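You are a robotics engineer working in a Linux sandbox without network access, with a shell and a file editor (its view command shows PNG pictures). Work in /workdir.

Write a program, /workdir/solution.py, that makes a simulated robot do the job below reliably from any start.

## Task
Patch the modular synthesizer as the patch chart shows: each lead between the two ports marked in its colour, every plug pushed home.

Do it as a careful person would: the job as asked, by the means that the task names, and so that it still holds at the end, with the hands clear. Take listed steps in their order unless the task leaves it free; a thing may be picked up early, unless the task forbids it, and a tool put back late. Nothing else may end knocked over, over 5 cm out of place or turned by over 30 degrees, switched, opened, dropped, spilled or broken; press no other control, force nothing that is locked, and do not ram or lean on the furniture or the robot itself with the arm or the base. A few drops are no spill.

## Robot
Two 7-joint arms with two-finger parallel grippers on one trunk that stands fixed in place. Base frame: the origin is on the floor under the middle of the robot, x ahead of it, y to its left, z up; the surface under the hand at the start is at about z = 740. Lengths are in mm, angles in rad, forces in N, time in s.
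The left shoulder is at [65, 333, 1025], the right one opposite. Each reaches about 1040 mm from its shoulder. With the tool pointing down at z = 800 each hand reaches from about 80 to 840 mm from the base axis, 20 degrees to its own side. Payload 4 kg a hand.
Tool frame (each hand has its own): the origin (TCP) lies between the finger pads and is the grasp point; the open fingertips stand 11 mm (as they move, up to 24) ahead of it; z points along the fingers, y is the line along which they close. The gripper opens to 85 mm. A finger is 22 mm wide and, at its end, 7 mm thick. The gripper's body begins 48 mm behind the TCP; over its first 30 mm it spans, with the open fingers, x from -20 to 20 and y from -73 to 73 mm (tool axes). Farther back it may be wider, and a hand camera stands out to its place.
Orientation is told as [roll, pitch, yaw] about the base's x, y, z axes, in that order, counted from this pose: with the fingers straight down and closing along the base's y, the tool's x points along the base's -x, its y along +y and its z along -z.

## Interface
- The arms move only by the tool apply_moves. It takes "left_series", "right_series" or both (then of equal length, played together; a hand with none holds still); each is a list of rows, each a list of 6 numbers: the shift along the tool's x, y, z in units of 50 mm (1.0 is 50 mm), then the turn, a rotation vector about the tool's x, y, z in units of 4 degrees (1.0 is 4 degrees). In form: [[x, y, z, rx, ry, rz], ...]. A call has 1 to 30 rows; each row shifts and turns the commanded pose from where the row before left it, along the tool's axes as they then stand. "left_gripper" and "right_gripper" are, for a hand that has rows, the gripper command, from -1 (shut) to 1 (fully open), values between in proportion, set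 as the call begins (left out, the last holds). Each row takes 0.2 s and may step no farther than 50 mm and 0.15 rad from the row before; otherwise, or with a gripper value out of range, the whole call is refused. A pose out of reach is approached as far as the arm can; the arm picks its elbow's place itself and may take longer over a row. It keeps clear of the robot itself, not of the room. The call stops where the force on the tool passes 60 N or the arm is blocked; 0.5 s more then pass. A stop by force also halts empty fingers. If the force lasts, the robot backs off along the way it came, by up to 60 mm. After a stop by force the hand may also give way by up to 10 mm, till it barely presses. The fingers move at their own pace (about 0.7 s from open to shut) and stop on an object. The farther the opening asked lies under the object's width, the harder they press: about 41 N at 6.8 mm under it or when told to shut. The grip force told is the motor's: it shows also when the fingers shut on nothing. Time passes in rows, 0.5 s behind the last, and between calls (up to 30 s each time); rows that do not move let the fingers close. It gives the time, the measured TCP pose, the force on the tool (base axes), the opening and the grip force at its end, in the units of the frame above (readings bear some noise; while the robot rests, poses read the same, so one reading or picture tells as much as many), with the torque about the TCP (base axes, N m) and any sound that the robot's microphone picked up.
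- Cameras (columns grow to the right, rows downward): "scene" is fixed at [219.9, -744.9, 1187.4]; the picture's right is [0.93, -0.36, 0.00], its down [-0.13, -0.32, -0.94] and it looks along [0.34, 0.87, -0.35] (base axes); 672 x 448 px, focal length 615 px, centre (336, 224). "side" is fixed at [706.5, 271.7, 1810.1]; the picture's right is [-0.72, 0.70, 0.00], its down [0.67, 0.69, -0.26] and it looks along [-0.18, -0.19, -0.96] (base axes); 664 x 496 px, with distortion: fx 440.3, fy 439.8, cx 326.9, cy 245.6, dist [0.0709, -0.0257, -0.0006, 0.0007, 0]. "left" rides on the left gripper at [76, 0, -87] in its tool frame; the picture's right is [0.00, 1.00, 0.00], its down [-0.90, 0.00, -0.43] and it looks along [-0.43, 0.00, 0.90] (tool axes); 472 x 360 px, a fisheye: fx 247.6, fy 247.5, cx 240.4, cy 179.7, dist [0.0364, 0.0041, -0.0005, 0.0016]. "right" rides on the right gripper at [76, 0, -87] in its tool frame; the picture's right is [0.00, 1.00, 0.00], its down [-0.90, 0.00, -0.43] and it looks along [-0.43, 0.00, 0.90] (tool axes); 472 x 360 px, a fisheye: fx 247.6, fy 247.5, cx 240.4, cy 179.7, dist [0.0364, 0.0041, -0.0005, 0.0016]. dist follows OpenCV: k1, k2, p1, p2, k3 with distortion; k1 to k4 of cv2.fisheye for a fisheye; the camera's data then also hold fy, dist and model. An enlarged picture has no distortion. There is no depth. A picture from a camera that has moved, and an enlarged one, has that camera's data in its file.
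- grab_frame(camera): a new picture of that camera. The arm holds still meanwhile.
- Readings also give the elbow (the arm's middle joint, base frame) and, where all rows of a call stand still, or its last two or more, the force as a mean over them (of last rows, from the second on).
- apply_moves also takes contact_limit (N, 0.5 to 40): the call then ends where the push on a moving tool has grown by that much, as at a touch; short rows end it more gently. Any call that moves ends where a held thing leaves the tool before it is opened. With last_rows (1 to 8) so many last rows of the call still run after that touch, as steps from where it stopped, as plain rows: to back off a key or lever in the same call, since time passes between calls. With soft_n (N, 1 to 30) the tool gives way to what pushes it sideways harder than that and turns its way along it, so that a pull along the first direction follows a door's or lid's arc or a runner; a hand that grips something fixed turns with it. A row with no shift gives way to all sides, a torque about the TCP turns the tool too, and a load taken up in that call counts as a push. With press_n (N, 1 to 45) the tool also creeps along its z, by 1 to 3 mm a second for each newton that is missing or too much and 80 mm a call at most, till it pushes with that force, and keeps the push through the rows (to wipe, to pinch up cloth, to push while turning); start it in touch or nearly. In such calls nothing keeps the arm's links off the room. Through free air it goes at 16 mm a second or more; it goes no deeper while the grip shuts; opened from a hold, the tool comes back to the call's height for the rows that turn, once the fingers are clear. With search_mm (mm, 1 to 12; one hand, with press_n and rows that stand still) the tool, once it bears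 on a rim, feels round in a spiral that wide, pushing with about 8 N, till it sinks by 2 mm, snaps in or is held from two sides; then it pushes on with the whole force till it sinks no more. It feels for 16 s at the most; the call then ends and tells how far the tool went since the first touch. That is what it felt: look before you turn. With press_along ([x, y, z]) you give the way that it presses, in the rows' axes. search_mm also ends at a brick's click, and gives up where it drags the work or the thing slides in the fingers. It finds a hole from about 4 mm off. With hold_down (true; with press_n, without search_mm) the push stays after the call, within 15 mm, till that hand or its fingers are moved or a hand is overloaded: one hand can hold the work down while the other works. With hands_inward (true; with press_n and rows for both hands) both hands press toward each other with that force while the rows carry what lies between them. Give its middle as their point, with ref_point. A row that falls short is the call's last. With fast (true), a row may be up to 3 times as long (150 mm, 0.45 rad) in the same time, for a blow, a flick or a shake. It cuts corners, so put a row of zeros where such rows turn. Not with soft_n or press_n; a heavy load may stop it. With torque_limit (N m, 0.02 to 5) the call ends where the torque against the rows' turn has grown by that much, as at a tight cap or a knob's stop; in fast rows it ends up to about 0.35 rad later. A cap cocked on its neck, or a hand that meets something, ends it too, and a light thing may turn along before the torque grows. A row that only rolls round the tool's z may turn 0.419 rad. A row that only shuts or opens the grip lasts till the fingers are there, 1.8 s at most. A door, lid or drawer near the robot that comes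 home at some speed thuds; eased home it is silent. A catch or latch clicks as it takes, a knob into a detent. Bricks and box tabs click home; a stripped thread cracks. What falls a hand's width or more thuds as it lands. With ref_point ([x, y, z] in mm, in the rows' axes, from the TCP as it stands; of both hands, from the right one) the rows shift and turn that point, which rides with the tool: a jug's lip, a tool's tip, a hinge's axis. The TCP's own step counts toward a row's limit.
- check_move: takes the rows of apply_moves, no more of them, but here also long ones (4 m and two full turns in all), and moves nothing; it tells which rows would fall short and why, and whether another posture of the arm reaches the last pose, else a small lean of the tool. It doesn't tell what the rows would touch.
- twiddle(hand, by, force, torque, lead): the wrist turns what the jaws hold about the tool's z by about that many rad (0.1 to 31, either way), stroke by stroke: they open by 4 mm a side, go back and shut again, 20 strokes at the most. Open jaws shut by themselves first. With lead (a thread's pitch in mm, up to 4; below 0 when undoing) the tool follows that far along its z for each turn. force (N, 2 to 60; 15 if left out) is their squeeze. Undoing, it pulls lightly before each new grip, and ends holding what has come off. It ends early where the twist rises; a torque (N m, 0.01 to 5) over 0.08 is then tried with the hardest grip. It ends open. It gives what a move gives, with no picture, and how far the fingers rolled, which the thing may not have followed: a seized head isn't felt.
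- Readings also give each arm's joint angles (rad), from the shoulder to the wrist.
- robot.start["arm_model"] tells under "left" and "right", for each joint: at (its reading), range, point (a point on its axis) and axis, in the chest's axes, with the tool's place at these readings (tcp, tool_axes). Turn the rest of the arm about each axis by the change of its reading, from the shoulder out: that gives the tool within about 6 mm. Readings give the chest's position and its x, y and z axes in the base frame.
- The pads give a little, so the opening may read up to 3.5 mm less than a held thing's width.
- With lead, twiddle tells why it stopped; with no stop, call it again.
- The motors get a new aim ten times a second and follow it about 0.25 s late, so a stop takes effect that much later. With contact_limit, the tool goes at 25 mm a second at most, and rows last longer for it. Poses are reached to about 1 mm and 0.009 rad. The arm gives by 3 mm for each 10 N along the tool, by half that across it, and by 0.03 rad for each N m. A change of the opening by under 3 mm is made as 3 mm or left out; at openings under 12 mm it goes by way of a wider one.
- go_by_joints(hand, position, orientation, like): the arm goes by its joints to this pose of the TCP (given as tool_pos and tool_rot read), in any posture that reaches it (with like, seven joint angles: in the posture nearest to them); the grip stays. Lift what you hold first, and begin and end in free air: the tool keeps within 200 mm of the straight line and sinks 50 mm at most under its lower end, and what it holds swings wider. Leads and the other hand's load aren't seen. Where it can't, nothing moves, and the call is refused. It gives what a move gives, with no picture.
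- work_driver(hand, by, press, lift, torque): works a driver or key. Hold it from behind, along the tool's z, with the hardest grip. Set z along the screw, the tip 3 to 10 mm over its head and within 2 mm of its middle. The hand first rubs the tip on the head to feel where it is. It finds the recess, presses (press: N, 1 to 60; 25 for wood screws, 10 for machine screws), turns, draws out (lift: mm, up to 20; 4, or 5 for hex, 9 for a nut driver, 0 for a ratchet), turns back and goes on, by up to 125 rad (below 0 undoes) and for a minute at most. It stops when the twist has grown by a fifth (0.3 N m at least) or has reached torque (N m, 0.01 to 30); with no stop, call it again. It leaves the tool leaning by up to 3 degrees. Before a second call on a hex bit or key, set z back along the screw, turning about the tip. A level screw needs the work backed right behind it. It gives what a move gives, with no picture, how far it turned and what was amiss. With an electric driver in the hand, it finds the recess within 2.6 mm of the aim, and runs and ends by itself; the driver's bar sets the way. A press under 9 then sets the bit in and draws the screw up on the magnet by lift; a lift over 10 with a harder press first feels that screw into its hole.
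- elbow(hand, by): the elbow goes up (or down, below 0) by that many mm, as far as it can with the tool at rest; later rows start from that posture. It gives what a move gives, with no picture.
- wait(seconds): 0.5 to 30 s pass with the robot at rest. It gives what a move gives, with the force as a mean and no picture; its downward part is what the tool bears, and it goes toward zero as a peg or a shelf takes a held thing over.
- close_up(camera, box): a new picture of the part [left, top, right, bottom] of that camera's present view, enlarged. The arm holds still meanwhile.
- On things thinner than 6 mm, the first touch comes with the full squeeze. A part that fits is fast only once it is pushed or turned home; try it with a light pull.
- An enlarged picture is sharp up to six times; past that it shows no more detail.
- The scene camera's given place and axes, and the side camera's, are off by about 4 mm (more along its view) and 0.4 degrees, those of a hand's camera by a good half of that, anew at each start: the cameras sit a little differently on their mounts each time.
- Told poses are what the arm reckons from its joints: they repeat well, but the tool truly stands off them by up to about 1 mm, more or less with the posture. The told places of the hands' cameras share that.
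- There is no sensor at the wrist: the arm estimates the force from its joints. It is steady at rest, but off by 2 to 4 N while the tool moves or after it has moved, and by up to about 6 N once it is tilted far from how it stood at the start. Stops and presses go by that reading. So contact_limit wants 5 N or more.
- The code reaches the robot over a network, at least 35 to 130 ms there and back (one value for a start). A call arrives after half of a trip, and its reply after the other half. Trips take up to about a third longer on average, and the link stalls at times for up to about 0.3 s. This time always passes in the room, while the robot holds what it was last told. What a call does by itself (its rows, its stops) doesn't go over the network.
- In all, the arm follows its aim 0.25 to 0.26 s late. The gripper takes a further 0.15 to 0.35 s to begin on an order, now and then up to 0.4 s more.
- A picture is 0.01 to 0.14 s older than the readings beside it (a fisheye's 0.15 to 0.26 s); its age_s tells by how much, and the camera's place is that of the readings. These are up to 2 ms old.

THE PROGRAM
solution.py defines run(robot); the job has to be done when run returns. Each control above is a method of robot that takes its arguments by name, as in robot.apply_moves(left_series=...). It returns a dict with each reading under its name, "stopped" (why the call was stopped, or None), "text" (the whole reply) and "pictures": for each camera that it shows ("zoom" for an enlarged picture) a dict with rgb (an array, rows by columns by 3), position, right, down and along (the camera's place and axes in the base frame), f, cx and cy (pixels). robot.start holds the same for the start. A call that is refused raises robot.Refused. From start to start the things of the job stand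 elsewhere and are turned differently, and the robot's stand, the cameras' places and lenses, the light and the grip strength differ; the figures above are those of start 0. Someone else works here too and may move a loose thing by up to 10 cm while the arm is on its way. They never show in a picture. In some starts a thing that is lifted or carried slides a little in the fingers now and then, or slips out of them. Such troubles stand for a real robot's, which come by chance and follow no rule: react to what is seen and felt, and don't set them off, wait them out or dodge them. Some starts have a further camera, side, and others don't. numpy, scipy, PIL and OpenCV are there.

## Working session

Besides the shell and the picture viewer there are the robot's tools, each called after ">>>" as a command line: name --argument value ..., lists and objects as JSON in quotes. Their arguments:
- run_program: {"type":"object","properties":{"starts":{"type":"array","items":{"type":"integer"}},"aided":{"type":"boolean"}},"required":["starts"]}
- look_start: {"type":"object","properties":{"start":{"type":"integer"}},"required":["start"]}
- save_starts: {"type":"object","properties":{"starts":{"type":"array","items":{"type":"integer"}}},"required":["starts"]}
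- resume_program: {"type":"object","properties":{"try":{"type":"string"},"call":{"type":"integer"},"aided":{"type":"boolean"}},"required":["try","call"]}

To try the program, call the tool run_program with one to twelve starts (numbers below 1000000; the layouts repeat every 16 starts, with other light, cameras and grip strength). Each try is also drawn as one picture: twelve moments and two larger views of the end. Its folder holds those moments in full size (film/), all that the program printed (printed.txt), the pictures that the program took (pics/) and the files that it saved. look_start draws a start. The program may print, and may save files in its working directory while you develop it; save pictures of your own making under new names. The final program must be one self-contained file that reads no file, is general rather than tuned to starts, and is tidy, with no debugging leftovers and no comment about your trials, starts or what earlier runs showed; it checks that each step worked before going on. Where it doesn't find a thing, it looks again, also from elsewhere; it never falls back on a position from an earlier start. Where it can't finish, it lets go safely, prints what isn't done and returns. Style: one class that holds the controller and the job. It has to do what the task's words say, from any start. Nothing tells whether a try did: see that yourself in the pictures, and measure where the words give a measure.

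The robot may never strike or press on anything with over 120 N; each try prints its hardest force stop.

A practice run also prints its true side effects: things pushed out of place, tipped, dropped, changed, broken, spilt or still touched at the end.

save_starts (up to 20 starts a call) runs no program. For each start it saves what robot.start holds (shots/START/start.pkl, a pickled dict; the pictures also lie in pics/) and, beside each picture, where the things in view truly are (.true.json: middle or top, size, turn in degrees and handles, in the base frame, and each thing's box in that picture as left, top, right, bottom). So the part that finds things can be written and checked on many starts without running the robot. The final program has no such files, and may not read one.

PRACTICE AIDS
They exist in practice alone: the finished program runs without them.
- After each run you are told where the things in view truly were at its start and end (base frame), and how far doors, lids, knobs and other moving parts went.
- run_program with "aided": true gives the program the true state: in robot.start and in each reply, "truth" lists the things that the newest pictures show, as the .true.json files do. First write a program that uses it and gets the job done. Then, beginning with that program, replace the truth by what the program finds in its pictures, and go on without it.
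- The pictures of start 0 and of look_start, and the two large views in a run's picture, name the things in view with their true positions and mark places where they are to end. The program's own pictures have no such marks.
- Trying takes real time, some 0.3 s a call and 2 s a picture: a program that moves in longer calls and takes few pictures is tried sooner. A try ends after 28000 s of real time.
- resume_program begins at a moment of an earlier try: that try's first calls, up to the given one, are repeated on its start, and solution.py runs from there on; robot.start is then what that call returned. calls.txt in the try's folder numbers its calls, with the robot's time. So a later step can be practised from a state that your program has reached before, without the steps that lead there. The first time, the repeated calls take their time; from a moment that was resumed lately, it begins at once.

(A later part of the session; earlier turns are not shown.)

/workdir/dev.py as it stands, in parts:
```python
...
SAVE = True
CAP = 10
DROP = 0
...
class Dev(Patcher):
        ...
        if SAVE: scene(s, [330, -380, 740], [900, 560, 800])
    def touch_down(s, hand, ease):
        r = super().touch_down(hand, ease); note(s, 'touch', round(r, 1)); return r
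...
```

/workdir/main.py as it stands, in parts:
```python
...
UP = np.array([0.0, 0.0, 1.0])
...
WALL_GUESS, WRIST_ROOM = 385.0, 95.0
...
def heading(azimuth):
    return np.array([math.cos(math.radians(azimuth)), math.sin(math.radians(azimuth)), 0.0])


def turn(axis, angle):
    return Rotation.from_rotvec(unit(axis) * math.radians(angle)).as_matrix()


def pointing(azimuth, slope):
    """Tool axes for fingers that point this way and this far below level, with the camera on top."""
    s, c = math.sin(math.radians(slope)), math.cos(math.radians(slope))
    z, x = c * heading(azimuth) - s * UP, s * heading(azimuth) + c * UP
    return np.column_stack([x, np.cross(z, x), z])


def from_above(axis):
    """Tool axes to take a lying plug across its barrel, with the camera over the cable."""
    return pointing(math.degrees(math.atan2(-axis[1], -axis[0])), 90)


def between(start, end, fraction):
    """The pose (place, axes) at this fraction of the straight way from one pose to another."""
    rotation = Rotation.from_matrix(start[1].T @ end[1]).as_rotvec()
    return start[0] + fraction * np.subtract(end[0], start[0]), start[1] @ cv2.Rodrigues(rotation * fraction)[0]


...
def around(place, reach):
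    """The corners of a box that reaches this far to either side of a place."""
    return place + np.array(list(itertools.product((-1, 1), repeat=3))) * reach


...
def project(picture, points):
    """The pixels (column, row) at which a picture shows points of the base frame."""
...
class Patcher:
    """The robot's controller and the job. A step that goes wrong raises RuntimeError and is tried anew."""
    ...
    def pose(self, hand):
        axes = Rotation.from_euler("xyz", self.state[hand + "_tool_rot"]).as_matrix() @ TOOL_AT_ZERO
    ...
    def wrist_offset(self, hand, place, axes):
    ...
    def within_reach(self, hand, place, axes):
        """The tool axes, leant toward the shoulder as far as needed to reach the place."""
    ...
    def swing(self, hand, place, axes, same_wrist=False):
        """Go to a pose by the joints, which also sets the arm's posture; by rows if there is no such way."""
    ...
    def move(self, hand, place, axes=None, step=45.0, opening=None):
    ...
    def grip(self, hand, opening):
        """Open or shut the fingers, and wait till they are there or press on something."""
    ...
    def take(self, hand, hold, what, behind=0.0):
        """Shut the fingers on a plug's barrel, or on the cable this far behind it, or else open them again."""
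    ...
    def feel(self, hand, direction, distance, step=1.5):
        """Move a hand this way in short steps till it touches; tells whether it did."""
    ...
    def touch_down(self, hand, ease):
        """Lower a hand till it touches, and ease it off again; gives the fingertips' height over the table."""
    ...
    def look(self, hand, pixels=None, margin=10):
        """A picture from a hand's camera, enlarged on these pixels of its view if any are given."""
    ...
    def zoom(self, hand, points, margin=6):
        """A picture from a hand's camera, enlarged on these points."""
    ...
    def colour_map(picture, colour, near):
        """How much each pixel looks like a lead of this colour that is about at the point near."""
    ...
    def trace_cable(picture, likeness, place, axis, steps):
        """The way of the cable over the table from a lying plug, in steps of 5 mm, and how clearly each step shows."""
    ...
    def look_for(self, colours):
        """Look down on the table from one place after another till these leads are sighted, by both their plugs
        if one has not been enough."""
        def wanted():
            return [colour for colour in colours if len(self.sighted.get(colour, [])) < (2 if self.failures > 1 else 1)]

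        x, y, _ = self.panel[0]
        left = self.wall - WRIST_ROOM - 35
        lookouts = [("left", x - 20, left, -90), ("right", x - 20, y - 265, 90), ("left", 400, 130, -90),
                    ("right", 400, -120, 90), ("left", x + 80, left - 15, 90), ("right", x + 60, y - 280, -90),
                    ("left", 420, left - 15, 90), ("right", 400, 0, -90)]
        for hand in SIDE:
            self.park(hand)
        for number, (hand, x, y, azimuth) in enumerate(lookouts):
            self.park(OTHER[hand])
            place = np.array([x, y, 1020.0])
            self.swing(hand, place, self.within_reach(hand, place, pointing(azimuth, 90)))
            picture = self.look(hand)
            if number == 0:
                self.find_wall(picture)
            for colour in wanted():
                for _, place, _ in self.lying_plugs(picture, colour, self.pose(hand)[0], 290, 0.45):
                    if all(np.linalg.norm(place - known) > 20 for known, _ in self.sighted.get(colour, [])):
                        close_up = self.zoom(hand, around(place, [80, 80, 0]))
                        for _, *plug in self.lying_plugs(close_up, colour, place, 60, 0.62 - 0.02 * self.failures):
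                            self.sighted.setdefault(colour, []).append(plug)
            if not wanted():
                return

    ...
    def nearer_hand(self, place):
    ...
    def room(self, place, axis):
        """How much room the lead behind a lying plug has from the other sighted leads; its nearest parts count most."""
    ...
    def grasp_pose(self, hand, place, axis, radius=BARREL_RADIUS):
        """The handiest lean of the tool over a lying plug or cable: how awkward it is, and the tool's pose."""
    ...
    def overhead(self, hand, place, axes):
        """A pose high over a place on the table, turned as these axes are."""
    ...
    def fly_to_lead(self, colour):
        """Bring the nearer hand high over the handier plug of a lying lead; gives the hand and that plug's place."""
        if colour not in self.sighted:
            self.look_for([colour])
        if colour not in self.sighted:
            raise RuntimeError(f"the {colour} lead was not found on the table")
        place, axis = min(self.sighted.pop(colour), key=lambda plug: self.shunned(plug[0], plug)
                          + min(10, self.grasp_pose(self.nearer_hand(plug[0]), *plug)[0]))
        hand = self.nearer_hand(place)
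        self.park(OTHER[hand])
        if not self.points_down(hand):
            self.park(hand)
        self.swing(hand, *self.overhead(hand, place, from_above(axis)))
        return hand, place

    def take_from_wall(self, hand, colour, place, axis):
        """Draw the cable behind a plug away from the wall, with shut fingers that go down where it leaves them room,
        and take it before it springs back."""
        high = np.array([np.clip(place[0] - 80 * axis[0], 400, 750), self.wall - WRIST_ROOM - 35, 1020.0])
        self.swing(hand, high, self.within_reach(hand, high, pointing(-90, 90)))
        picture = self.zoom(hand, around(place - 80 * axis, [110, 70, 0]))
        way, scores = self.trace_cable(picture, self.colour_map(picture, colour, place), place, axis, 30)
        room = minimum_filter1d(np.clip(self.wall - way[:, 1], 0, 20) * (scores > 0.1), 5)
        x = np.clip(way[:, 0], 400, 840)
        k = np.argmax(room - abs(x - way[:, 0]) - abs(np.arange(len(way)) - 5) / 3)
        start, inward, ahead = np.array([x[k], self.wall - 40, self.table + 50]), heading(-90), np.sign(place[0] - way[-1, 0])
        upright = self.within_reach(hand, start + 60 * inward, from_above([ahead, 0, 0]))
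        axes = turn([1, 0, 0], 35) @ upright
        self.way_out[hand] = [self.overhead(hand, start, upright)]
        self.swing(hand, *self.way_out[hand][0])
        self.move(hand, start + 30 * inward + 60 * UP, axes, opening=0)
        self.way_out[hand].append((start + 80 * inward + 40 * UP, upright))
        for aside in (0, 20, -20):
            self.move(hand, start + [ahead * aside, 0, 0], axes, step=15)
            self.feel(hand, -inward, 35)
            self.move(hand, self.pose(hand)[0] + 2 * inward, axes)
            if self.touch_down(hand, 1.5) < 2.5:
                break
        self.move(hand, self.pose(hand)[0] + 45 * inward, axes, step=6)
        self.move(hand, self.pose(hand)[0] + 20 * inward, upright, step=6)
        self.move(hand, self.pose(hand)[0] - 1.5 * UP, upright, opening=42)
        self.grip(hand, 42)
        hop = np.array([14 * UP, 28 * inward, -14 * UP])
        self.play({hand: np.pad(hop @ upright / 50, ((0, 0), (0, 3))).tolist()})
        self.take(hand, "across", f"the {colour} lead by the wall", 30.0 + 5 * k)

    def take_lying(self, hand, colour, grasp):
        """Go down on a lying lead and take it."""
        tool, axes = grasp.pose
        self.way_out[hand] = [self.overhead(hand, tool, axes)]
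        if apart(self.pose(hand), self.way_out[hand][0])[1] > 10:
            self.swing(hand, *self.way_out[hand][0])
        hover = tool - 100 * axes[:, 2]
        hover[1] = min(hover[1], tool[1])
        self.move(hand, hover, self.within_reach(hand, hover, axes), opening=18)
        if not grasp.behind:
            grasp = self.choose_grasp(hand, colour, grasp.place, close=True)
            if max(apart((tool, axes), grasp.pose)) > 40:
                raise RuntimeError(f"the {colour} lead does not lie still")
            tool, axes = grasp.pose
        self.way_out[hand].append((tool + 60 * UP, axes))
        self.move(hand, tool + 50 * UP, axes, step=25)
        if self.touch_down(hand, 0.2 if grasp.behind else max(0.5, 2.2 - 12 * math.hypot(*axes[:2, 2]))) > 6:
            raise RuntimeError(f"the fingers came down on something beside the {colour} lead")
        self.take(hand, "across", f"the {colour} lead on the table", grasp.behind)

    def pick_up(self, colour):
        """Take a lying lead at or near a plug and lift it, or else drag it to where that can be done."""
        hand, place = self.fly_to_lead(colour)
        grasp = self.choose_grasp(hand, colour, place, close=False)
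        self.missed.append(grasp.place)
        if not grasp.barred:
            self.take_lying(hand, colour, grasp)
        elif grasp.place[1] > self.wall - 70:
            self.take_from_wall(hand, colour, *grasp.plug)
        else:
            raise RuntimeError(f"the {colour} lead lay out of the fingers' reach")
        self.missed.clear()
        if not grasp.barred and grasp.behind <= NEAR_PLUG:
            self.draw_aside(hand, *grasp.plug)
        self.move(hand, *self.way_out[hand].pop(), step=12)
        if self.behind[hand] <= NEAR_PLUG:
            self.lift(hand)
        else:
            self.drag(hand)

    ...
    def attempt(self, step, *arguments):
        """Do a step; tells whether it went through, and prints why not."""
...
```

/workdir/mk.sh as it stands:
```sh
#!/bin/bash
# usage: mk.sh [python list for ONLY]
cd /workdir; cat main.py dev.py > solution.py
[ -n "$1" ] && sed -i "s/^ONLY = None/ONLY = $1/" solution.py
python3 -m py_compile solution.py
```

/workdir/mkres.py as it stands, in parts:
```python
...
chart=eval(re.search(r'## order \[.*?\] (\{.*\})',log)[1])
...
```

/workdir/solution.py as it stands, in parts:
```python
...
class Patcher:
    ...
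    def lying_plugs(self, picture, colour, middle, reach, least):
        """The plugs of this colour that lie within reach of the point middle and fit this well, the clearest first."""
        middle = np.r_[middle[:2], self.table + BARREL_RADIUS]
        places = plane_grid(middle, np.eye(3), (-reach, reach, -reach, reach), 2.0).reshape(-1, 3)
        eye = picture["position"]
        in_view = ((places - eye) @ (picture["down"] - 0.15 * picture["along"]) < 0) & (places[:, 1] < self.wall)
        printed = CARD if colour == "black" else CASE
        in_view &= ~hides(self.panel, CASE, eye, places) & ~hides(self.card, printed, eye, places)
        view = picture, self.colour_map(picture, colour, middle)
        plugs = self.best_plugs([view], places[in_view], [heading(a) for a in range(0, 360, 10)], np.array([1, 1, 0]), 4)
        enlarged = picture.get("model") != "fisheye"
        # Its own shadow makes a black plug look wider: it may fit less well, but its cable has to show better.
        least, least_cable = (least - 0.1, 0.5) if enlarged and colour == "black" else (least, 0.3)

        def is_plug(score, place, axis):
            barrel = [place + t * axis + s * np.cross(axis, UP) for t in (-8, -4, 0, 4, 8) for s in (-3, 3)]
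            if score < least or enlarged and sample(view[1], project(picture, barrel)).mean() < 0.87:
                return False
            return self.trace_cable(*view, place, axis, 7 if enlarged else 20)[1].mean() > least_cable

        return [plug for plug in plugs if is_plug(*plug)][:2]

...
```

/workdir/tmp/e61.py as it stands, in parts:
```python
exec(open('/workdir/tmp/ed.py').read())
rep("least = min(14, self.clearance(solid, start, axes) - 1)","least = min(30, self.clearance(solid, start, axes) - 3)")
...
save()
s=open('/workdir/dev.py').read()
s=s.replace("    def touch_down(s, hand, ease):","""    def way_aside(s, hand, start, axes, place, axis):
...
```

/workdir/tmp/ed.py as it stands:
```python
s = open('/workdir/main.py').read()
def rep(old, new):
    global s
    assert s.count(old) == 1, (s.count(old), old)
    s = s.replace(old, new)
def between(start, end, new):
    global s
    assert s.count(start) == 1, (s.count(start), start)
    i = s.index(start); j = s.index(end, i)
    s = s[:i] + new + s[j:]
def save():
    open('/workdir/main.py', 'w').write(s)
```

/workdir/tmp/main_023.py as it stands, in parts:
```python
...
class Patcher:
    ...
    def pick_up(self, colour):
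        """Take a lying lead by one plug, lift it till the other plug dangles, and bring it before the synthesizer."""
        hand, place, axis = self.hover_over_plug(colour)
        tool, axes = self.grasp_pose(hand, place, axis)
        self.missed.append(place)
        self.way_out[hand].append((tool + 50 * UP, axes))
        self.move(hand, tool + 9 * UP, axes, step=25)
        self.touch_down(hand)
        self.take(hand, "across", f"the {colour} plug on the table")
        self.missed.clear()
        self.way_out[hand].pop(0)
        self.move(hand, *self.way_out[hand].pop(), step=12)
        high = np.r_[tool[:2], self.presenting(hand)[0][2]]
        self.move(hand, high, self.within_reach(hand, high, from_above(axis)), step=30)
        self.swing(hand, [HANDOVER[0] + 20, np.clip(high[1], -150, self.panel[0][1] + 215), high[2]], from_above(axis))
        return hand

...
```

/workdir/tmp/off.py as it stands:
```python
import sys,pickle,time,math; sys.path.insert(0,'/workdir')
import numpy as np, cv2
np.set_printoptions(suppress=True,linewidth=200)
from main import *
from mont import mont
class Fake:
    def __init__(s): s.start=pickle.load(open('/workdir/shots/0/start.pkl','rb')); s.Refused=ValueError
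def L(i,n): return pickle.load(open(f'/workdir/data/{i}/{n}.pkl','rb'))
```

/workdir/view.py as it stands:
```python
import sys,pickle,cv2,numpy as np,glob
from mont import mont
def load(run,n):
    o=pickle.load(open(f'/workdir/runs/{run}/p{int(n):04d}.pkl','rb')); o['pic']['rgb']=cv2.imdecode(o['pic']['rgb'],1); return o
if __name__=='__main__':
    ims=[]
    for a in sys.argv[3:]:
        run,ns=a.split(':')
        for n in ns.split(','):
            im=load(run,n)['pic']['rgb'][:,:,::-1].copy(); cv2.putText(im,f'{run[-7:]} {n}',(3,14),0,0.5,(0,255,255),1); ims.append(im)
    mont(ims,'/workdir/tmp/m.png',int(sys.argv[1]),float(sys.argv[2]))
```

```bash
cd /workdir && cp main.py tmp/main_059.py && cat > tmp/e62.py <<'EOF'
exec(open('/workdir/tmp/ed.py').read())
between('''    def take_from_wall(self, hand, colour, place, axis):''','''    def take_lying(''','''    def take_from_wall(self, hand, colour, place, axis):
        """Draw the cable behind a plug away from the wall, with shut fingers that go down where it leaves them room.
        It would spring back, so the outer finger stays down behind it while the inner one steps over it."""
        high = np.array([np.clip(place[0] - 80 * axis[0], 320, 750), self.wall - WRIST_ROOM - 35, 1020.0])
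        self.swing(hand, high, self.within_reach(hand, high, pointing(-90, 90)))
        picture = self.zoom(hand, around(place - 80 * axis, [110, 70, 0]))
        way, scores = self.trace_cable(picture, self.colour_map(picture, colour, place), place, axis, 30)
        gaps = minimum_filter1d(np.clip(self.wall - way[:, 1], 0, 20) * (scores > 0.1), 5)
        x = np.clip(way[:, 0], 260, 840)
        k = np.argmax(gaps - abs(x - way[:, 0]) - abs(np.arange(len(way)) - 5) / 3)
        start, inward, ahead = np.array([x[k], self.wall - 40, self.table + 50]), heading(-90), np.sign(place[0] - way[-1, 0])
        upright = self.within_reach(hand, start + 60 * inward, from_above([ahead, 0, 0]))
        upright = turn([0, 1, 0], max(0, 360 - x[k]) / 5) @ upright
        axes = turn([1, 0, 0], 35) @ upright
        self.way_out[hand] = [self.overhead(hand, start, upright)]
        self.swing(hand, *self.way_out[hand][0])
        self.move(hand, start + 30 * inward + 60 * UP, axes, opening=0)
        self.way_out[hand].append((start + 100 * inward + 40 * UP, upright))
        for aside in (0, 20, -20):
            self.move(hand, start + [ahead * aside, 0, 0], axes, step=15)
            self.feel(hand, -inward, 35)
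            self.move(hand, self.pose(hand)[0] + 2 * inward, axes)
            if self.touch_down(hand, 1.5) < 2.5:
                break
        self.move(hand, self.pose(hand)[0] + 45 * inward, axes, step=6)
        self.move(hand, self.pose(hand)[0] + 45 * inward, upright, step=6)
        self.move(hand, self.pose(hand)[0] - 1.5 * UP, upright, opening=42)
        self.grip(hand, 42)
        lever = -22 * upright[:, 2] + 28 * inward
        pivot = self.pose(hand)[0] - lever
        for along, tilt in ((0, 8), (32, 11), (32, 0)):
            rocked = turn([1, 0, 0], -tilt)
            self.move(hand, pivot + along * inward + rocked @ lever, rocked @ upright, step=8)
        self.take(hand, "across", f"the {colour} lead by the wall", 30.0 + 5 * k)

''')
rep("+ min(10, self.grasp_pose(self.nearer_hand(plug[0]), *plug)[0]))","+ 5 * math.log1p(self.grasp_pose(self.nearer_hand(plug[0]), *plug)[0] / 3))")
rep('''        else:
            raise RuntimeError(f"the {colour} lead lay out of the fingers' reach")''','''        else:
            self.missed.append(place)
            raise RuntimeError(f"the {colour} lead lay out of the fingers' reach")''')
rep('''("left", 420, left - 15, 90), ("right", 400, 0, -90)]''','''("left", 420, left - 15, 90), ("right", 400, 0, -90), ("left", 300, left, -90),
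                    ("right", 400, -480, 90)]''')
save()
EOF
python3 tmp/e62.py; cd tmp; python3 - <<'EOF'
from off import *
P=Patcher(Fake())
for wall in (480,500,550,620):
  for x in (260,280,300,330,360,400):
    up=turn([0,1,0],max(0,360-x)/5)@from_above([1,0,0]); ax=turn([1,0,0],35)@up
    print(wall,x,[round(float(np.linalg.norm(P.wrist_offset('left',np.array([x,wall-d,z]),a)))) for d,z,a in ((70,850,ax),(40,790,ax),(20,762,ax),(65,762,ax),(110,763,up),(142,763,up))],end=' | ')
  print()
EOF
cd ..; grep -n "^57[6-9] \|^580 " runs/059_start9020/log.txt | cut -c1-120; python3 mkres.py 059_start9020 579 "['black']" && echo ok
```

```text
480 260 [321, 307, 305, 314, 305, 303] | 480 280 [323, 308, 305, 314, 305, 303] | 480 300 [324, 308, 304, 314, 305, 303] | 480 330 [324, 306, 302, 313, 304, 302] | 480 360 [322, 304, 300, 311, 302, 299] | 480 400 [359, 343, 339, 349, 341, 339] | 
500 260 [316, 304, 303, 309, 308, 304] | 500 280 [318, 304, 302, 309, 308, 304] | 500 300 [318, 304, 302, 309, 308, 304] | 500 330 [318, 303, 300, 307, 307, 303] | 500 360 [316, 300, 297, 305, 305, 300] | 500 400 [354, 340, 337, 344, 344, 340] | 
550 260 [309, 302, 304, 303, 321, 312] | 550 280 [310, 301, 303, 302, 321, 312] | 550 300 [310, 300, 301, 301, 321, 312] | 550 330 [309, 298, 299, 299, 320, 311] | 550 360 [307, 296, 296, 297, 318, 309] | 550 400 [346, 336, 336, 337, 355, 347] | 
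620 260 [312, 312, 319, 307, 351, 336] | 620 280 [312, 311, 316, 306, 351, 336] | 620 300 [312, 309, 314, 304, 351, 336] | 620 330 [310, 307, 311, 301, 350, 335] | 620 360 [308, 304, 309, 299, 348, 333] | 620 400 [347, 343, 347, 339, 382, 369] | 
742:576 t1057 go_by |r n0 [509.1 -62.1 955.1] w20.0 F[1. 0. 1.] q[ 0.9  0.4  0.7  2.4  0.9 -0.8 -0.7] el[ 172. -197. 140
743:577 t1059 go_by |r n0 [ 494.7 -109.   982.1] w20.0 F[2. 0. 2.] q[ 0.6  0.4  0.7  2.3  1.5 -1.  -0.8] el[ 191. -248. 
744:578 t1064 go_by |r n0 [ 450.1 -264.9 1070.2] w20.0 F[ 2.  1. -0.] q[ 1.   0.3  1.3  1.6  2.7 -1.4 -1.4] el[ 143. -22
745:579 t1072 go_by |l n0 [ 785.3  370.6 1029.8] w19.6 F[-0. -0.  1.] q[ 0.1  0.9  0.6  0.6  2.6 -1.5  1.5] el[ 394.  30
746:580 close_up {'camera': 'left', 'box': [79, 0, 309, 207]}
ok
```

```bash
cd /workdir && sed -i 's/x = np.clip(way\[:, 0\], 260, 840)/x = np.clip(way[:, 0], 240, 840)/; s/max(0, 360 - x\[k\]) \/ 5/max(0, 345 - x[k]) \/ 5/' main.py && cat > tmp/x1.txt <<'EOF'
take = P.take
def shot(hand, hold, what, behind=0.0):
    if 'wall' in what: P.look(hand)
    take(hand, hold, what, behind)
P.take = shot
P.failures = 1
for _ in range(3):
    if P.attempt(P.next_step, 'black', P.chart['black']): break
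    P.failures += 1
EOF
python3 mkres.py 059_start9020 579 "['black']" "$(cat tmp/x1.txt)"
```

```text
(no output)
```

>>> resume_program --try "059_start9020" --call 579

```text
start 9020: the program ran to its end; ended at 1140 s after 35 calls; force stops 0; side effects: ms black lead is still touched; picture: runs/060_start9020/film.png
truly, at the start (base frame, mm): red lead middle [467.0, 415.0, 742.0]; red plug middle [452.0, 321.0, 744.0], turned 39.0 degrees; red plug middle [492.0, 323.0, 744.0], turned 147.0 degrees; yellow lead middle [527.0, -167.0, 742.0]; yellow plug middle [542.0, -72.0, 744.0], turned 134.0 degrees; yellow plug middle [579.0, -87.0, 744.0], turned 6.0 degrees; blue lead middle [611.0, 434.0, 742.0]; blue plug middle [572.0, 347.0, 744.0], turned 24.0 degrees; blue plug middle [611.0, 339.0, 744.0], turned 132.0 degrees; green lead middle [700.0, -182.0, 742.0]; green plug middle [655.0, -98.0, 744.0], turned 171.0 degrees; green plug middle [693.0, -87.0, 744.0], turned 43.0 degrees; orange lead middle [710.0, 466.0, 743.0]; orange plug middle [681.0, 374.0, 744.0], turned 174.0 degrees; orange plug middle [720.0, 372.0, 744.0], turned 173.0 degrees; purple lead middle [780.0, -167.0, 742.0]
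truly, at the end (base frame, mm): red lead middle [694.0, 228.0, 875.0]; red plug middle [659.0, 252.0, 801.0], turned -158.0 degrees; red plug middle [658.0, 204.0, 801.0], turned 167.0 degrees; yellow lead middle [675.0, 210.0, 874.0]; yellow plug middle [657.0, 156.0, 801.0], turned -26.0 degrees; yellow plug middle [626.0, 252.0, 801.0], turned 8.0 degrees; blue lead middle [674.0, 163.0, 874.0]; blue plug middle [625.0, 204.0, 801.0], turned -140.0 degrees; blue plug middle [656.0, 108.0, 801.0], turned 166.0 degrees; green lead middle [654.0, 109.0, 878.0]; green plug middle [622.0, 60.0, 801.0], turned -23.0 degrees; green plug middle [624.0, 156.0, 801.0], turned 9.0 degrees; orange lead middle [654.0, 107.0, 867.0]; orange plug middle [590.0, 109.0, 801.0], turned -158.0 degrees; orange plug middle [655.0, 60.0, 801.0], turned -156.0 degrees; purple lead middle [666.0, 65.0, 839.0]
seated 12 sim 1140.2 real 52
```

```bash
cd /workdir && grep -v "^[0-9]* close_up\|^[0-9]* grab" runs/060_start9020/log.txt | sed 's/ q\[.*el\[/ el[/' | cut -c1-120 | tail -26; ls runs/060_start9020/p0*; python3 mkres.py 059_start9014 548 "['black']" "$(cat tmp/x1.txt)"
```

```text
6 t1088 go_by |l n0 [ 497.   422.7 1030.4] w19.6 F[ 2. -1. -1.] el[ 229.  268. 1405.] 
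## lying black 100 0.50 [496.1 536.7 744.5] no truth;
## grasp c89.7 NO behind 210.0 [305.4 519.8] lean[-23.  13.]
8 t1094 go_by |l n0 [ 416.5  417.1 1020.1] w19.6 F[ 0. -0.  1.] el[ 173.  241. 1420.] 
10 t1099 go_by |l n0 [ 426.7  422.6 1030.1] w19.6 F[ 0. -1.  0.] el[ 178.  249. 1421.] 
11 t1101 apply |l n7 [427.3 477.5 850.1] w0.0 F[-0. -1.  1.] el[ 285.   77. 1275.] 
12 t1103 apply |l n7 [426.5 507.2 789.3] w0.0 F[ 0. -2.  2.] el[ 339.  111. 1251.] 
13 t1107 apply |l n23 [427.1 531.6 789.3] w0.0 F[-1. -3.  1.] el[ 353.  136. 1257.] stopped in row 20 (left hand): the f
14 t1109 apply |l n7 [427.4 531.6 788.7] w0.0 F[ 0. -3.  2.] el[ 353.  138. 1259.] stopped in row 4 (left hand): the for
15 t1110 apply |l n2 [426.6 529.7 788.7] w0.0 F[1. 0. 1.] el[ 352.  135. 1257.] 
16 t1111 apply |l n4 [426.9 529.8 772.9] w0.0 F[-1. -1.  3.] el[ 362.  139. 1248.] 
17 t1114 apply |l n17 [427.3 529.6 761.7] w0.0 F[-0. -1.  3.] el[ 368.  142. 1241.] stopped in row 11 (left hand): the f
18 t1115 apply |l n9 [427.3 529.6 761.6] w0.0 F[-0. -1.  1.] el[ 368.  142. 1241.] stopped in row 4 (left hand): the for
19 t1116 apply |l n2 [427.2 529.6 762.5] w0.0 F[ 0. -1.  0.] el[ 368.  142. 1242.] 
## touch -2.1
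20 t1119 apply |l n11 [426.6 484.7 762.9] w0.0 F[-1.  1.  3.] el[ 340.   89. 1225.] 
21 t1122 apply |l n11 [427.8 438.8 763.3] w0.0 F[-1.  2.  0.] el[ 337.  299. 1340.] 
22 t1123 apply |l n2 [427.2 439.1 761.7] w41.6 F[-1. -2.  3.] el[ 340.  299. 1338.] 
23 t1124 apply |l n1 [427.  439.  761.8] w41.6 F[-1. -2.  3.] el[ 340.  299. 1338.] 
24 t1125 apply |l n3 [427.1 442.6 764.9] w41.6 F[-1. -0.  1.] el[ 341.  344. 1338.] 
25 t1127 apply |l n7 [427.4 412.1 766.5] w41.6 F[-2.  0.  0.] el[ 337.  340. 1342.] 
26 t1128 apply |l n3 [427.1 406.7 762. ] w41.6 F[-2. -1.  2.] el[ 331.  279. 1342.] 
28 t1130 apply |l n1 [427.1 406.9 763.3] w3.2 F[-2. -0.  5.] el[ 330.  278. 1343.] 
29 t1132 apply |l n9 [426.7 407.7 828.9] w2.9 F[-2. -0. -1.] el[ 282.  262. 1376.] 
30 t1138 apply |l n27 [ 427.4  423.2 1124.5] w2.9 F[ 0.  0. -1.] el[ 142.  292. 1436.] MARGIN j5 0.08 
31 t1140 go_by |l n0 [ 420.   367.7 1125. ] w2.9 F[0. 1. 0.] el[ 134.  241. 1430.] 
runs/060_start9020/p0003.pkl
runs/060_start9020/p0004.pkl
runs/060_start9020/p0005.pkl
runs/060_start9020/p0007.pkl
runs/060_start9020/p0009.pkl
runs/060_start9020/p0027.pkl
```

>>> resume_program --try "059_start9014" --call 548

```text
start 9014: the program ran to its end; ended at 1177 s after 79 calls; force stops 0; side effects: ms black b is still touched; picture: runs/061_start9014/film.png
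truly, at the start (base frame, mm): red lead middle [518.0, 298.0, 742.0]; red plug middle [501.0, 204.0, 744.0], turned 38.0 degrees; red plug middle [541.0, 205.0, 744.0], turned 146.0 degrees; yellow lead middle [555.0, -198.0, 742.0]; yellow plug middle [561.0, -102.0, 744.0], turned 142.0 degrees; yellow plug middle [600.0, -113.0, 744.0], turned 16.0 degrees; blue lead middle [645.0, 425.0, 742.0]; blue plug middle [614.0, 335.0, 744.0], turned 29.0 degrees; blue plug middle [654.0, 330.0, 744.0], turned 137.0 degrees; green lead middle [528.0, -107.0, 742.0]; green plug middle [520.0, -12.0, 744.0], turned 154.0 degrees; green plug middle [560.0, -17.0, 744.0], turned 27.0 degrees; orange lead middle [755.0, 304.0, 742.0]; orange plug middle [776.0, 226.0, 744.0], turned 25.0 degrees; orange plug middle [816.0, 229.0, 744.0], turned 159.0 degrees; purple lead middle [814.0, -222.0, 742.0]
truly, at the end (base frame, mm): red lead middle [722.0, 205.0, 856.0]; red plug middle [681.0, 225.0, 800.0], turned -156.0 degrees; red plug middle [682.0, 177.0, 801.0], turned 171.0 degrees; yellow lead middle [688.0, 180.0, 884.0]; yellow plug middle [648.0, 224.0, 801.0], turned -26.0 degrees; yellow plug middle [683.0, 129.0, 801.0], turned 50.0 degrees; blue lead middle [690.0, 134.0, 883.0]; blue plug middle [649.0, 176.0, 801.0], turned -145.0 degrees; blue plug middle [684.0, 81.0, 801.0], turned 170.0 degrees; green lead middle [683.0, 81.0, 877.0]; green plug middle [652.0, 32.0, 801.0], turned -29.0 degrees; green plug middle [650.0, 128.0, 801.0], turned 12.0 degrees; orange lead middle [637.0, 55.0, 832.0]; orange plug middle [685.0, 33.0, 801.0], turned -128.0 degrees; orange plug middle [618.0, 79.0, 801.0], turned -111.0 degrees; purple lead middle [691.0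, 38.0, 834.0]
Trouble: the black lead by the wall was missed.
Trouble: the black lead is no longer where it was.
seated 12 sim 1176.7 real 120
```

```bash
cd /workdir; grep -v "^[0-9]* close_up\|^[0-9]* grab" runs/061_start9014/log.txt | sed 's/ q\[.*el\[/ el[/' | cut -c1-110 | sed -n '3,60p' | grep -v "el.*stopped"; ls runs/061_start9014/p0* | tr '\n' ' ' | sed 's/runs.061_start9014.//g'
```

```text
2 t1029 go_by |l n0 [ 630.7  370.2 1019.3] w19.5 F[-1.  0. -0.] el[ 330.  277. 1343.] 
## wall 499.0480045042898 394.0 card [920.8  75.5 878.4]
## lying black 290 0.70 [675.  470.4 744.1] no truth;
## lying black 60 0.56 [673.8 471.9 744.1] no truth;
5 t1035 go_by |l n0 [ 673.8  374.  1030.2] w19.5 F[-1.  0.  0.] el[ 373.  293. 1304.] 
## lying black 100 0.73 [671.8 470.9 744.1] no truth;
## grasp c93.1 NO behind 0.0 [671.8 470.9] lean[ -8. -19.]
7 t1041 go_by |l n0 [ 749.9  368.9 1020.2] w19.5 F[-1.  1. -0.] el[ 403.  314. 1268.] 
9 t1046 go_by |l n0 [ 727.4  374.4 1030.4] w19.5 F[-2.  1.  1.] el[ 392.  307. 1282.] MARGIN j7 0.14 
10 t1048 apply |l n7 [725.7 428.4 849.1] w0.0 F[-3.  1. -0.] el[ 428.  148. 1118.] 
11 t1050 apply |l n7 [726.7 459.2 789.4] w0.0 F[-2.  0. -1.] el[ 441.  160. 1083.] 
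14 t1057 apply |l n2 [727.1 479.1 789.2] w0.0 F[-2.  1. -0.] el[ 444.  168. 1082.] 
15 t1058 apply |l n4 [727.  479.4 772.6] w0.0 F[-2.  1.  1.] el[ 446.  168. 1072.] 
18 t1063 apply |l n2 [727.  478.8 763.1] w0.0 F[-2.  1.  1.] el[ 446.  168. 1066.] 
## touch -1.3
19 t1066 apply |l n11 [726.8 433.9 763.5] w0.0 F[-1.  2.  1.] el[ 436.  145. 1063.] MARGIN j7 0.15 
20 t1069 apply |l n11 [727.1 389.6 764. ] w0.0 F[-2. -1.  0.] el[ 456.  244. 1140.] 
21 t1070 apply |l n2 [726.5 389.4 762. ] w41.5 F[-2.  0.  0.] el[ 456.  244. 1139.] 
22 t1071 apply |l n1 [726.6 389.2 762.1] w41.5 F[-2.  0. -0.] el[ 456.  244. 1139.] 
23 t1072 apply |l n3 [727.4 392.  765.9] w41.5 F[-2.  1. -1.] el[ 462.  283. 1141.] 
24 t1074 apply |l n6 [725.9 362.5 766.8] w41.5 F[ 0.  1. -1.] el[ 459.  274. 1148.] 
25 t1075 apply |l n3 [728.5 356.5 769.6] w42.5 F[-2. -0.  8.] el[ 450.  226. 1145.] 
27 t1077 apply |l n1 [728.4 355.  771.8] w0.0 F[-4. -1. 12.] el[ 450.  225. 1145.] 
28 t1079 apply |l n1 [728.7 355.2 771.5] w42.5 F[-1.  0.  0.] el[ 449.  224. 1145.] 
## TROUBLE the black lead by the wall was missed
## STEP black {'left': None, 'right': None}
29 t1080 apply |l n5 [724.9 360.9 820.4] w42.5 F[0. 1. 1.] el[ 443.  230. 1168.] 
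30 t1084 apply |l n12 [ 726.9  374.3 1030. ] w42.5 F[-2.  1. -1.] el[ 409.  275. 1254.] 
31 t1089 go_by |l n0 [ 450.   319.4 1070.3] w42.5 F[-0.  1.  0.] el[ 161.  238. 1423.] 
32 t1091 go_by |l n0 [ 630.4  369.1 1019.6] w42.5 F[-2.  0.  2.] el[ 332.  277. 1342.] 
## wall 500.0480045042898 395.0 card [920.8  75.5 878.4]
34 t1094 go_by |l n0 [ 449.2  320.2 1070. ] w42.5 F[-0.  1. -1.] el[ 160.  238. 1423.] 
35 t1096 go_by |r n0 [ 630.5 -160.4 1019.2] w19.5 F[ 2.  0. -1.] el[ 316. -182. 1325.] 
## lying black 290 0.50 [ 671.6 -313.5  744.1] no truth; 0.48 [ 594.  -315.   744.1] no truth;
39 t1100 go_by |r n0 [ 449.4 -265.  1070.3] w19.5 F[ 2.  1. -1.] el[ 143. -225. 1424.] 
40 t1102 go_by |l n0 [ 399.7  130.3 1020.1] w42.5 F[-0. -0. -0.] el[ 100.  179. 1416.] 
## lying black 290 0.46 [316.3 286.4 744.1] no truth;
## lying black 60 0.55 [315.5 286.8 744.1] no truth;
43 t1104 go_by |l n0 [ 450.5  320.3 1070.1] w42.5 F[-1.  0. -2.] el[ 162.  240. 1423.] 
44 t1106 go_by |r n0 [ 400.1 -119.5 1020. ] w19.5 F[ 4.  2. -2.] el[ 102. -174. 1413.] 
46 t1109 go_by |r n0 [ 450.2 -265.8 1070.1] w19.5 F[ 2.  1. -1.] el[ 146. -223. 1423.] 
47 t1118 go_by |l n0 [ 730.4  354.4 1019.5] w42.5 F[-1.  1.  0.] el[ 392.  303. 1282.] 
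## lying black 290 0.49 [598.8 259.5 744.1] no truth; 0.47 [745.8 492.8 744.1] no truth;
## lying black 60 0.62 [762.9 493.5 744.1] no truth;
51 t1124 go_by |l n0 [ 315.3  287.  1030.1] w42.5 F[-1.  0.  1.] el[  29.  186. 1419.] 
## lying black 100 0.48 [236.1 214.3 744.1] no truth;
## grasp c3.4 behind 0.0 [236.1 214.3] lean[ 8. -6.]
53 t1127 go_by |l n0 [ 237.4  210.8 1030.2] w42.5 F[0. 0. 0.] el[ -71.  219. 1409.] 
54 t1129 apply |l n6 [246.  195.3 864.1] w18.5 F[-2.  1.  0.] el[  42.   95. 1374.] 
## TROUBLE the black lead is no longer where it was
## STEP black {'left': None, 'right': None}
56 t1131 apply |l n10 [ 237.1  211.3 1029.6] w18.5 F[-1.  0.  0.] el[ -73.  182. 1396.] 
57 t1141 go_by |l n0 [ 450.   319.7 1070. ] w18.5 F[-1.  1.  1.] el[ 161.  236. 1423.] 
58 t1143 go_by |l n0 [ 631.1  370.4 1019.7] w18.5 F[-2.  2.  1.] el[ 330.  277. 1343.] 
p0003.pkl p0004.pkl p0006.pkl p0008.pkl p0026.pkl p0033.pkl p0036.pkl p0037.pkl p0038.pkl p0041.pkl p0042.pkl p0045.pkl p0048.pkl p0049.pkl p0050.pkl p0052.pkl p0055.pkl p0059.pkl p0060.pkl p0061.pkl p0063.pkl p0065.pkl 
```

```bash
cd /workdir && python3 view.py 3 1.0 061_start9014:8,26,33,42,52,48
```

```text
(no output)
```

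View /workdir/tmp/m.png

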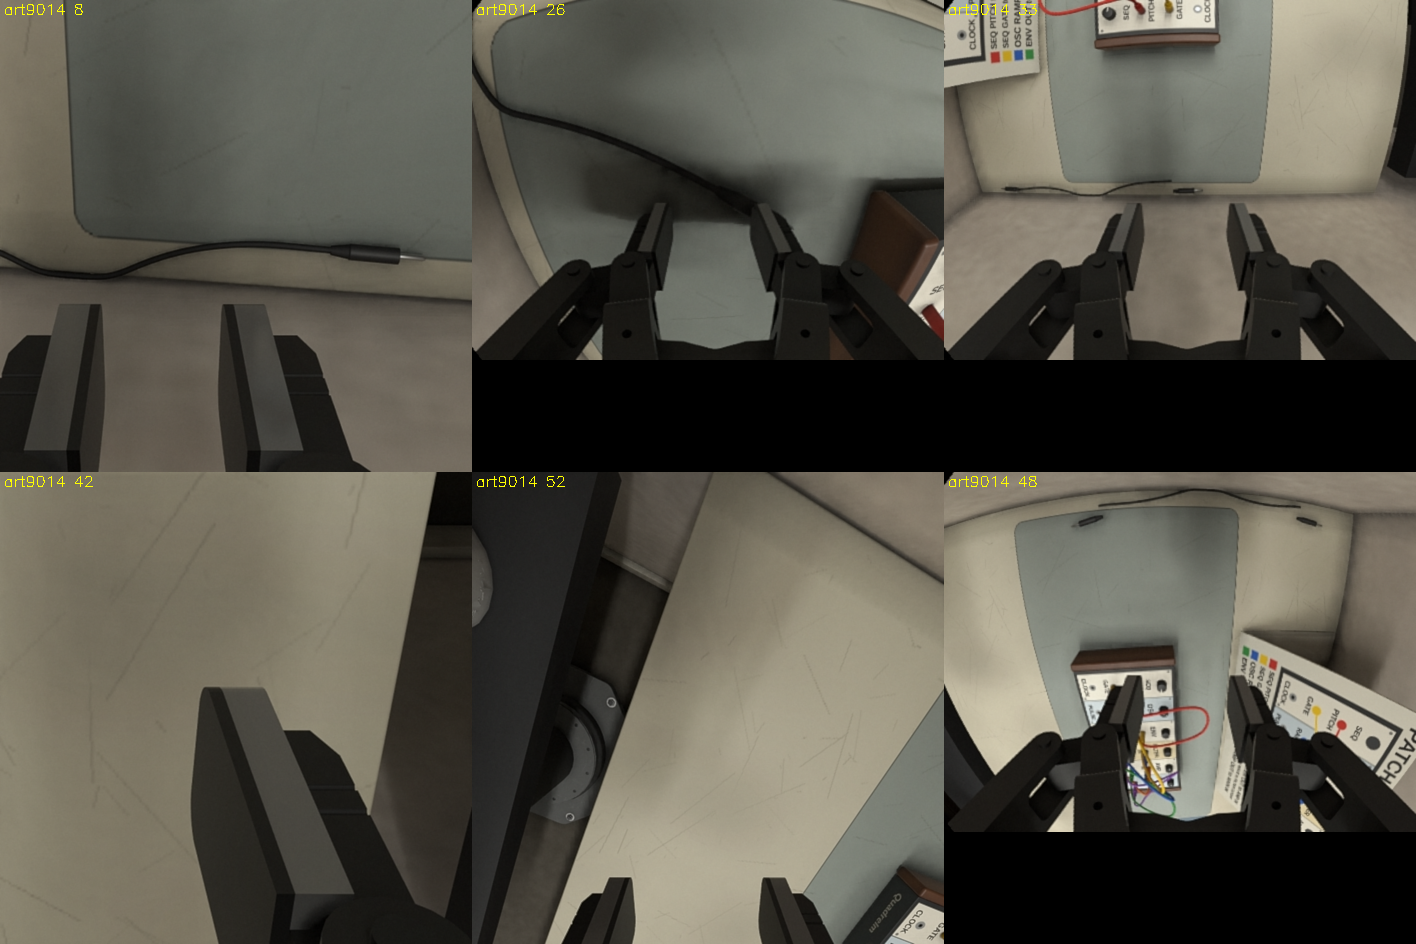

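```bash
cd /workdir && cd tmp && python3 - <<'EOF'
from off import *
from view import load
for n,p in ((52,[236.1,214.3,744]),(42,[315.5,286.8,744]),(41,[316,286,744])):
    o=load('061_start9014',n); pic=o['pic']; d=np.array(p)-pic['position']; print(n,project(pic,p),pic['rgb'].shape,d@pic['down']/(d@pic['along']),pic.get('age_s'))
EOF
cd ..; python3 view.py 3 1.0 061_start9014:49,50,60,61,63,65; grep -v "^[0-9]* grab" runs/061_start9014/log.txt | sed 's/ q\[.*el\[/ el[/' | cut -c1-110 | tail -32 | grep "##\|close"
```

```text
52 [124.02096225 307.82539563] (472, 472, 3) -0.1708161925486084 0.216
42 [219.62115401 243.63388876] (472, 472, 3) 0.1262203601417297 0.246
41 [289.78283871 209.94537187] (360, 472, 3) 0.12422489826183807 0.238
## TROUBLE the black lead is no longer where it was
## STEP black {'left': None, 'right': None}
## wall 500.0480045042898 395.0 card [920.8  75.5 878.4]
## lying black 290 0.66 [608.6 466.6 744.1] no truth; 0.63 [921.2 426.5 744.1] no truth;
60 close_up {'camera': 'left', 'box': [196, 124, 313, 224]}
## lying black 60 0.59 [623.  467.8 744.1] no truth; 0.55 [605.9 466.8 744.1] no truth;
61 close_up {'camera': 'left', 'box': [47, 103, 130, 203]}
## lying black 60 0.77 [919.4 426.9 744.1] no truth;
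63 close_up {'camera': 'left', 'box': [96, 0, 350, 161]}
## lying black 100 0.71 [921.8 425.6 744.1] no truth;
## grasp c10.6 behind 0.0 [921.8 425.6] lean[-23.  13.]
65 close_up {'camera': 'left', 'box': [132, 61, 317, 217]}
## lying black 20 0.75 [921.7 425.9 744.1] no truth;
## grasp c17.0 behind 0.0 [921.7 425.9] lean[-23.  13.]
## touch -0.9
## aside black room 250 None
77 close_up {'camera': 'scene', 'box': [134, 169, 671, 447]}
```

View /workdir/tmp/m.png

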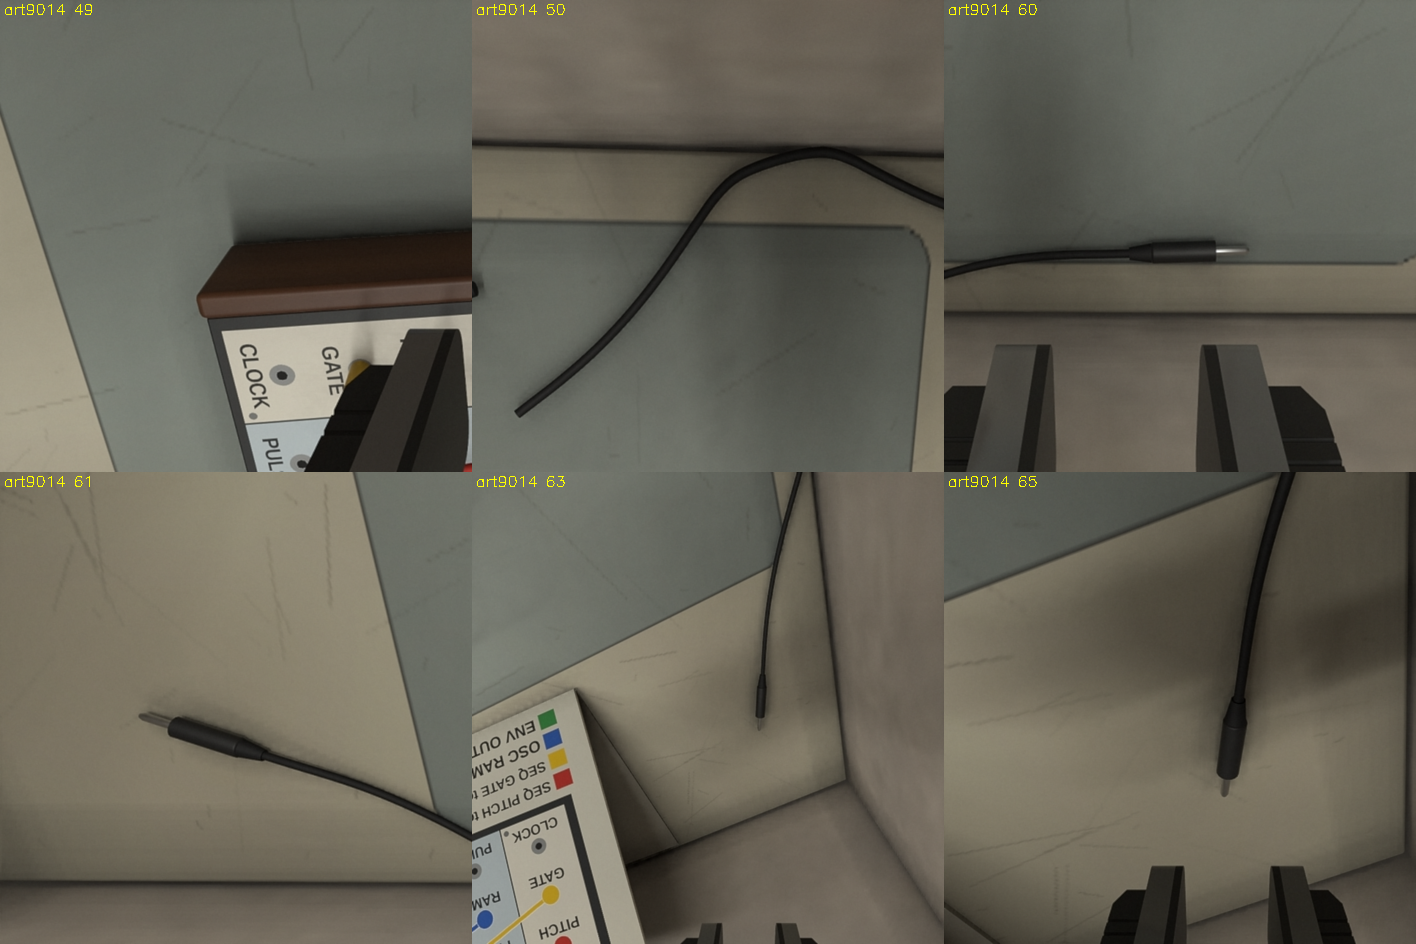

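```bash
cd /workdir && cat > tmp/e63.py <<'EOF'
exec(open('/workdir/tmp/ed.py').read())
rep('''        x = np.clip(way[:, 0], 240, 840)
        k = np.argmax(gaps - abs(x - way[:, 0]) - abs(np.arange(len(way)) - 5) / 3)
        start, inward, ahead = np.array([x[k], self.wall - 40, self.table + 50]), heading(-90), np.sign(place[0] - way[-1, 0])
        upright = self.within_reach(hand, start + 60 * inward, from_above([ahead, 0, 0]))
        upright = turn([0, 1, 0], max(0, 345 - x[k]) / 5) @ upright
''','''        x = np.clip(way[:, 0], 290, 810)
        k = np.argmax(gaps - abs(x - way[:, 0]) - abs(np.arange(len(way)) - 7) / 3)
        start, inward, ahead = np.array([x[k], self.wall - 40, self.table + 50]), heading(-90), np.sign(place[0] - way[-1, 0])
        slant = np.array([-0.35 * ahead, -1, 0])
        upright = self.within_reach(hand, start + 100 * slant, from_above([ahead, 0, 0]))
        upright = turn([0, 1, 0], max(0, 390 - x[k]) / 5) @ upright
''')
rep("self.way_out[hand].append((start + 100 * inward + 40 * UP, upright))","self.way_out[hand].append((start + 100 * slant + 40 * UP, upright))")
rep('''        self.move(hand, self.pose(hand)[0] + 45 * inward, axes, step=6)
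        self.move(hand, self.pose(hand)[0] + 45 * inward, upright, step=6)
''','''        self.move(hand, self.pose(hand)[0] + 45 * slant, axes, step=6)
        self.move(hand, self.pose(hand)[0] + 42 * slant, upright, step=6)
''')
rep('''        for along, tilt in ((0, 8), (32, 11), (32, 0)):''','''        for along, tilt in ((0, 8), (35, 11), (35, 0)):''')
rep("pivot + along * inward + rocked @ lever","pivot + along * slant + rocked @ lever")
rep('''picture["down"] - 0.15 * picture["along"]''','''picture["down"] - 0.09 * picture["along"]''')
save()
s=open('/workdir/dev.py').read()
s=s.replace("    def touch_down(s, hand, ease):","""    def take(s, hand, hold, what, behind=0.0):
        if 'wall' in what: s.look(hand)
        super().take(hand, hold, what, behind)
    def touch_down(s, hand, ease):""")
open('/workdir/dev.py','w').write(s)
EOF
python3 tmp/e63.py; cd tmp; python3 - <<'EOF'
from off import *
P=Patcher(Fake())
for wall in (480,550):
  for x in (290,330,390):
    up=turn([0,1,0],max(0,390-x)/5)@from_above([1,0,0]); ax=turn([1,0,0],35)@up
    print(wall,x,[round(float(np.linalg.norm(P.wrist_offset('left',np.array([x-0.35*max(0,d-20),wall-d,z]),a)))) for d,z,a in ((70,850,ax),(40,790,ax),(20,762,ax),(65,762,ax),(110,763,up),(142,763,up))],end=' | ')
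  print()
EOF
python3 dry.py 0.003 0 4 2>&1 | head -3 | cut -c1-200; cd ..; ./mk.sh && sed -i 's/^CAP = 10/CAP = 25/' solution.py
```

```text
480 290 [333, 330, 335, 328, 304, 290] | 480 330 [335, 330, 334, 328, 304, 290] | 480 390 [334, 327, 330, 324, 300, 287] | 
550 290 [321, 325, 334, 317, 320, 300] | 550 330 [322, 323, 331, 315, 320, 300] | 550 390 [319, 319, 326, 311, 317, 297] | 
L0 calls 748 t 1626 seated 14 troubles 11 hold {'left': None, 'right': None}
L4 calls 655 t 1413 seated 14 troubles 4 hold {'left': None, 'right': None}
('big j6', 'swing<unfold') [(28, 4), (28, 0)]
```

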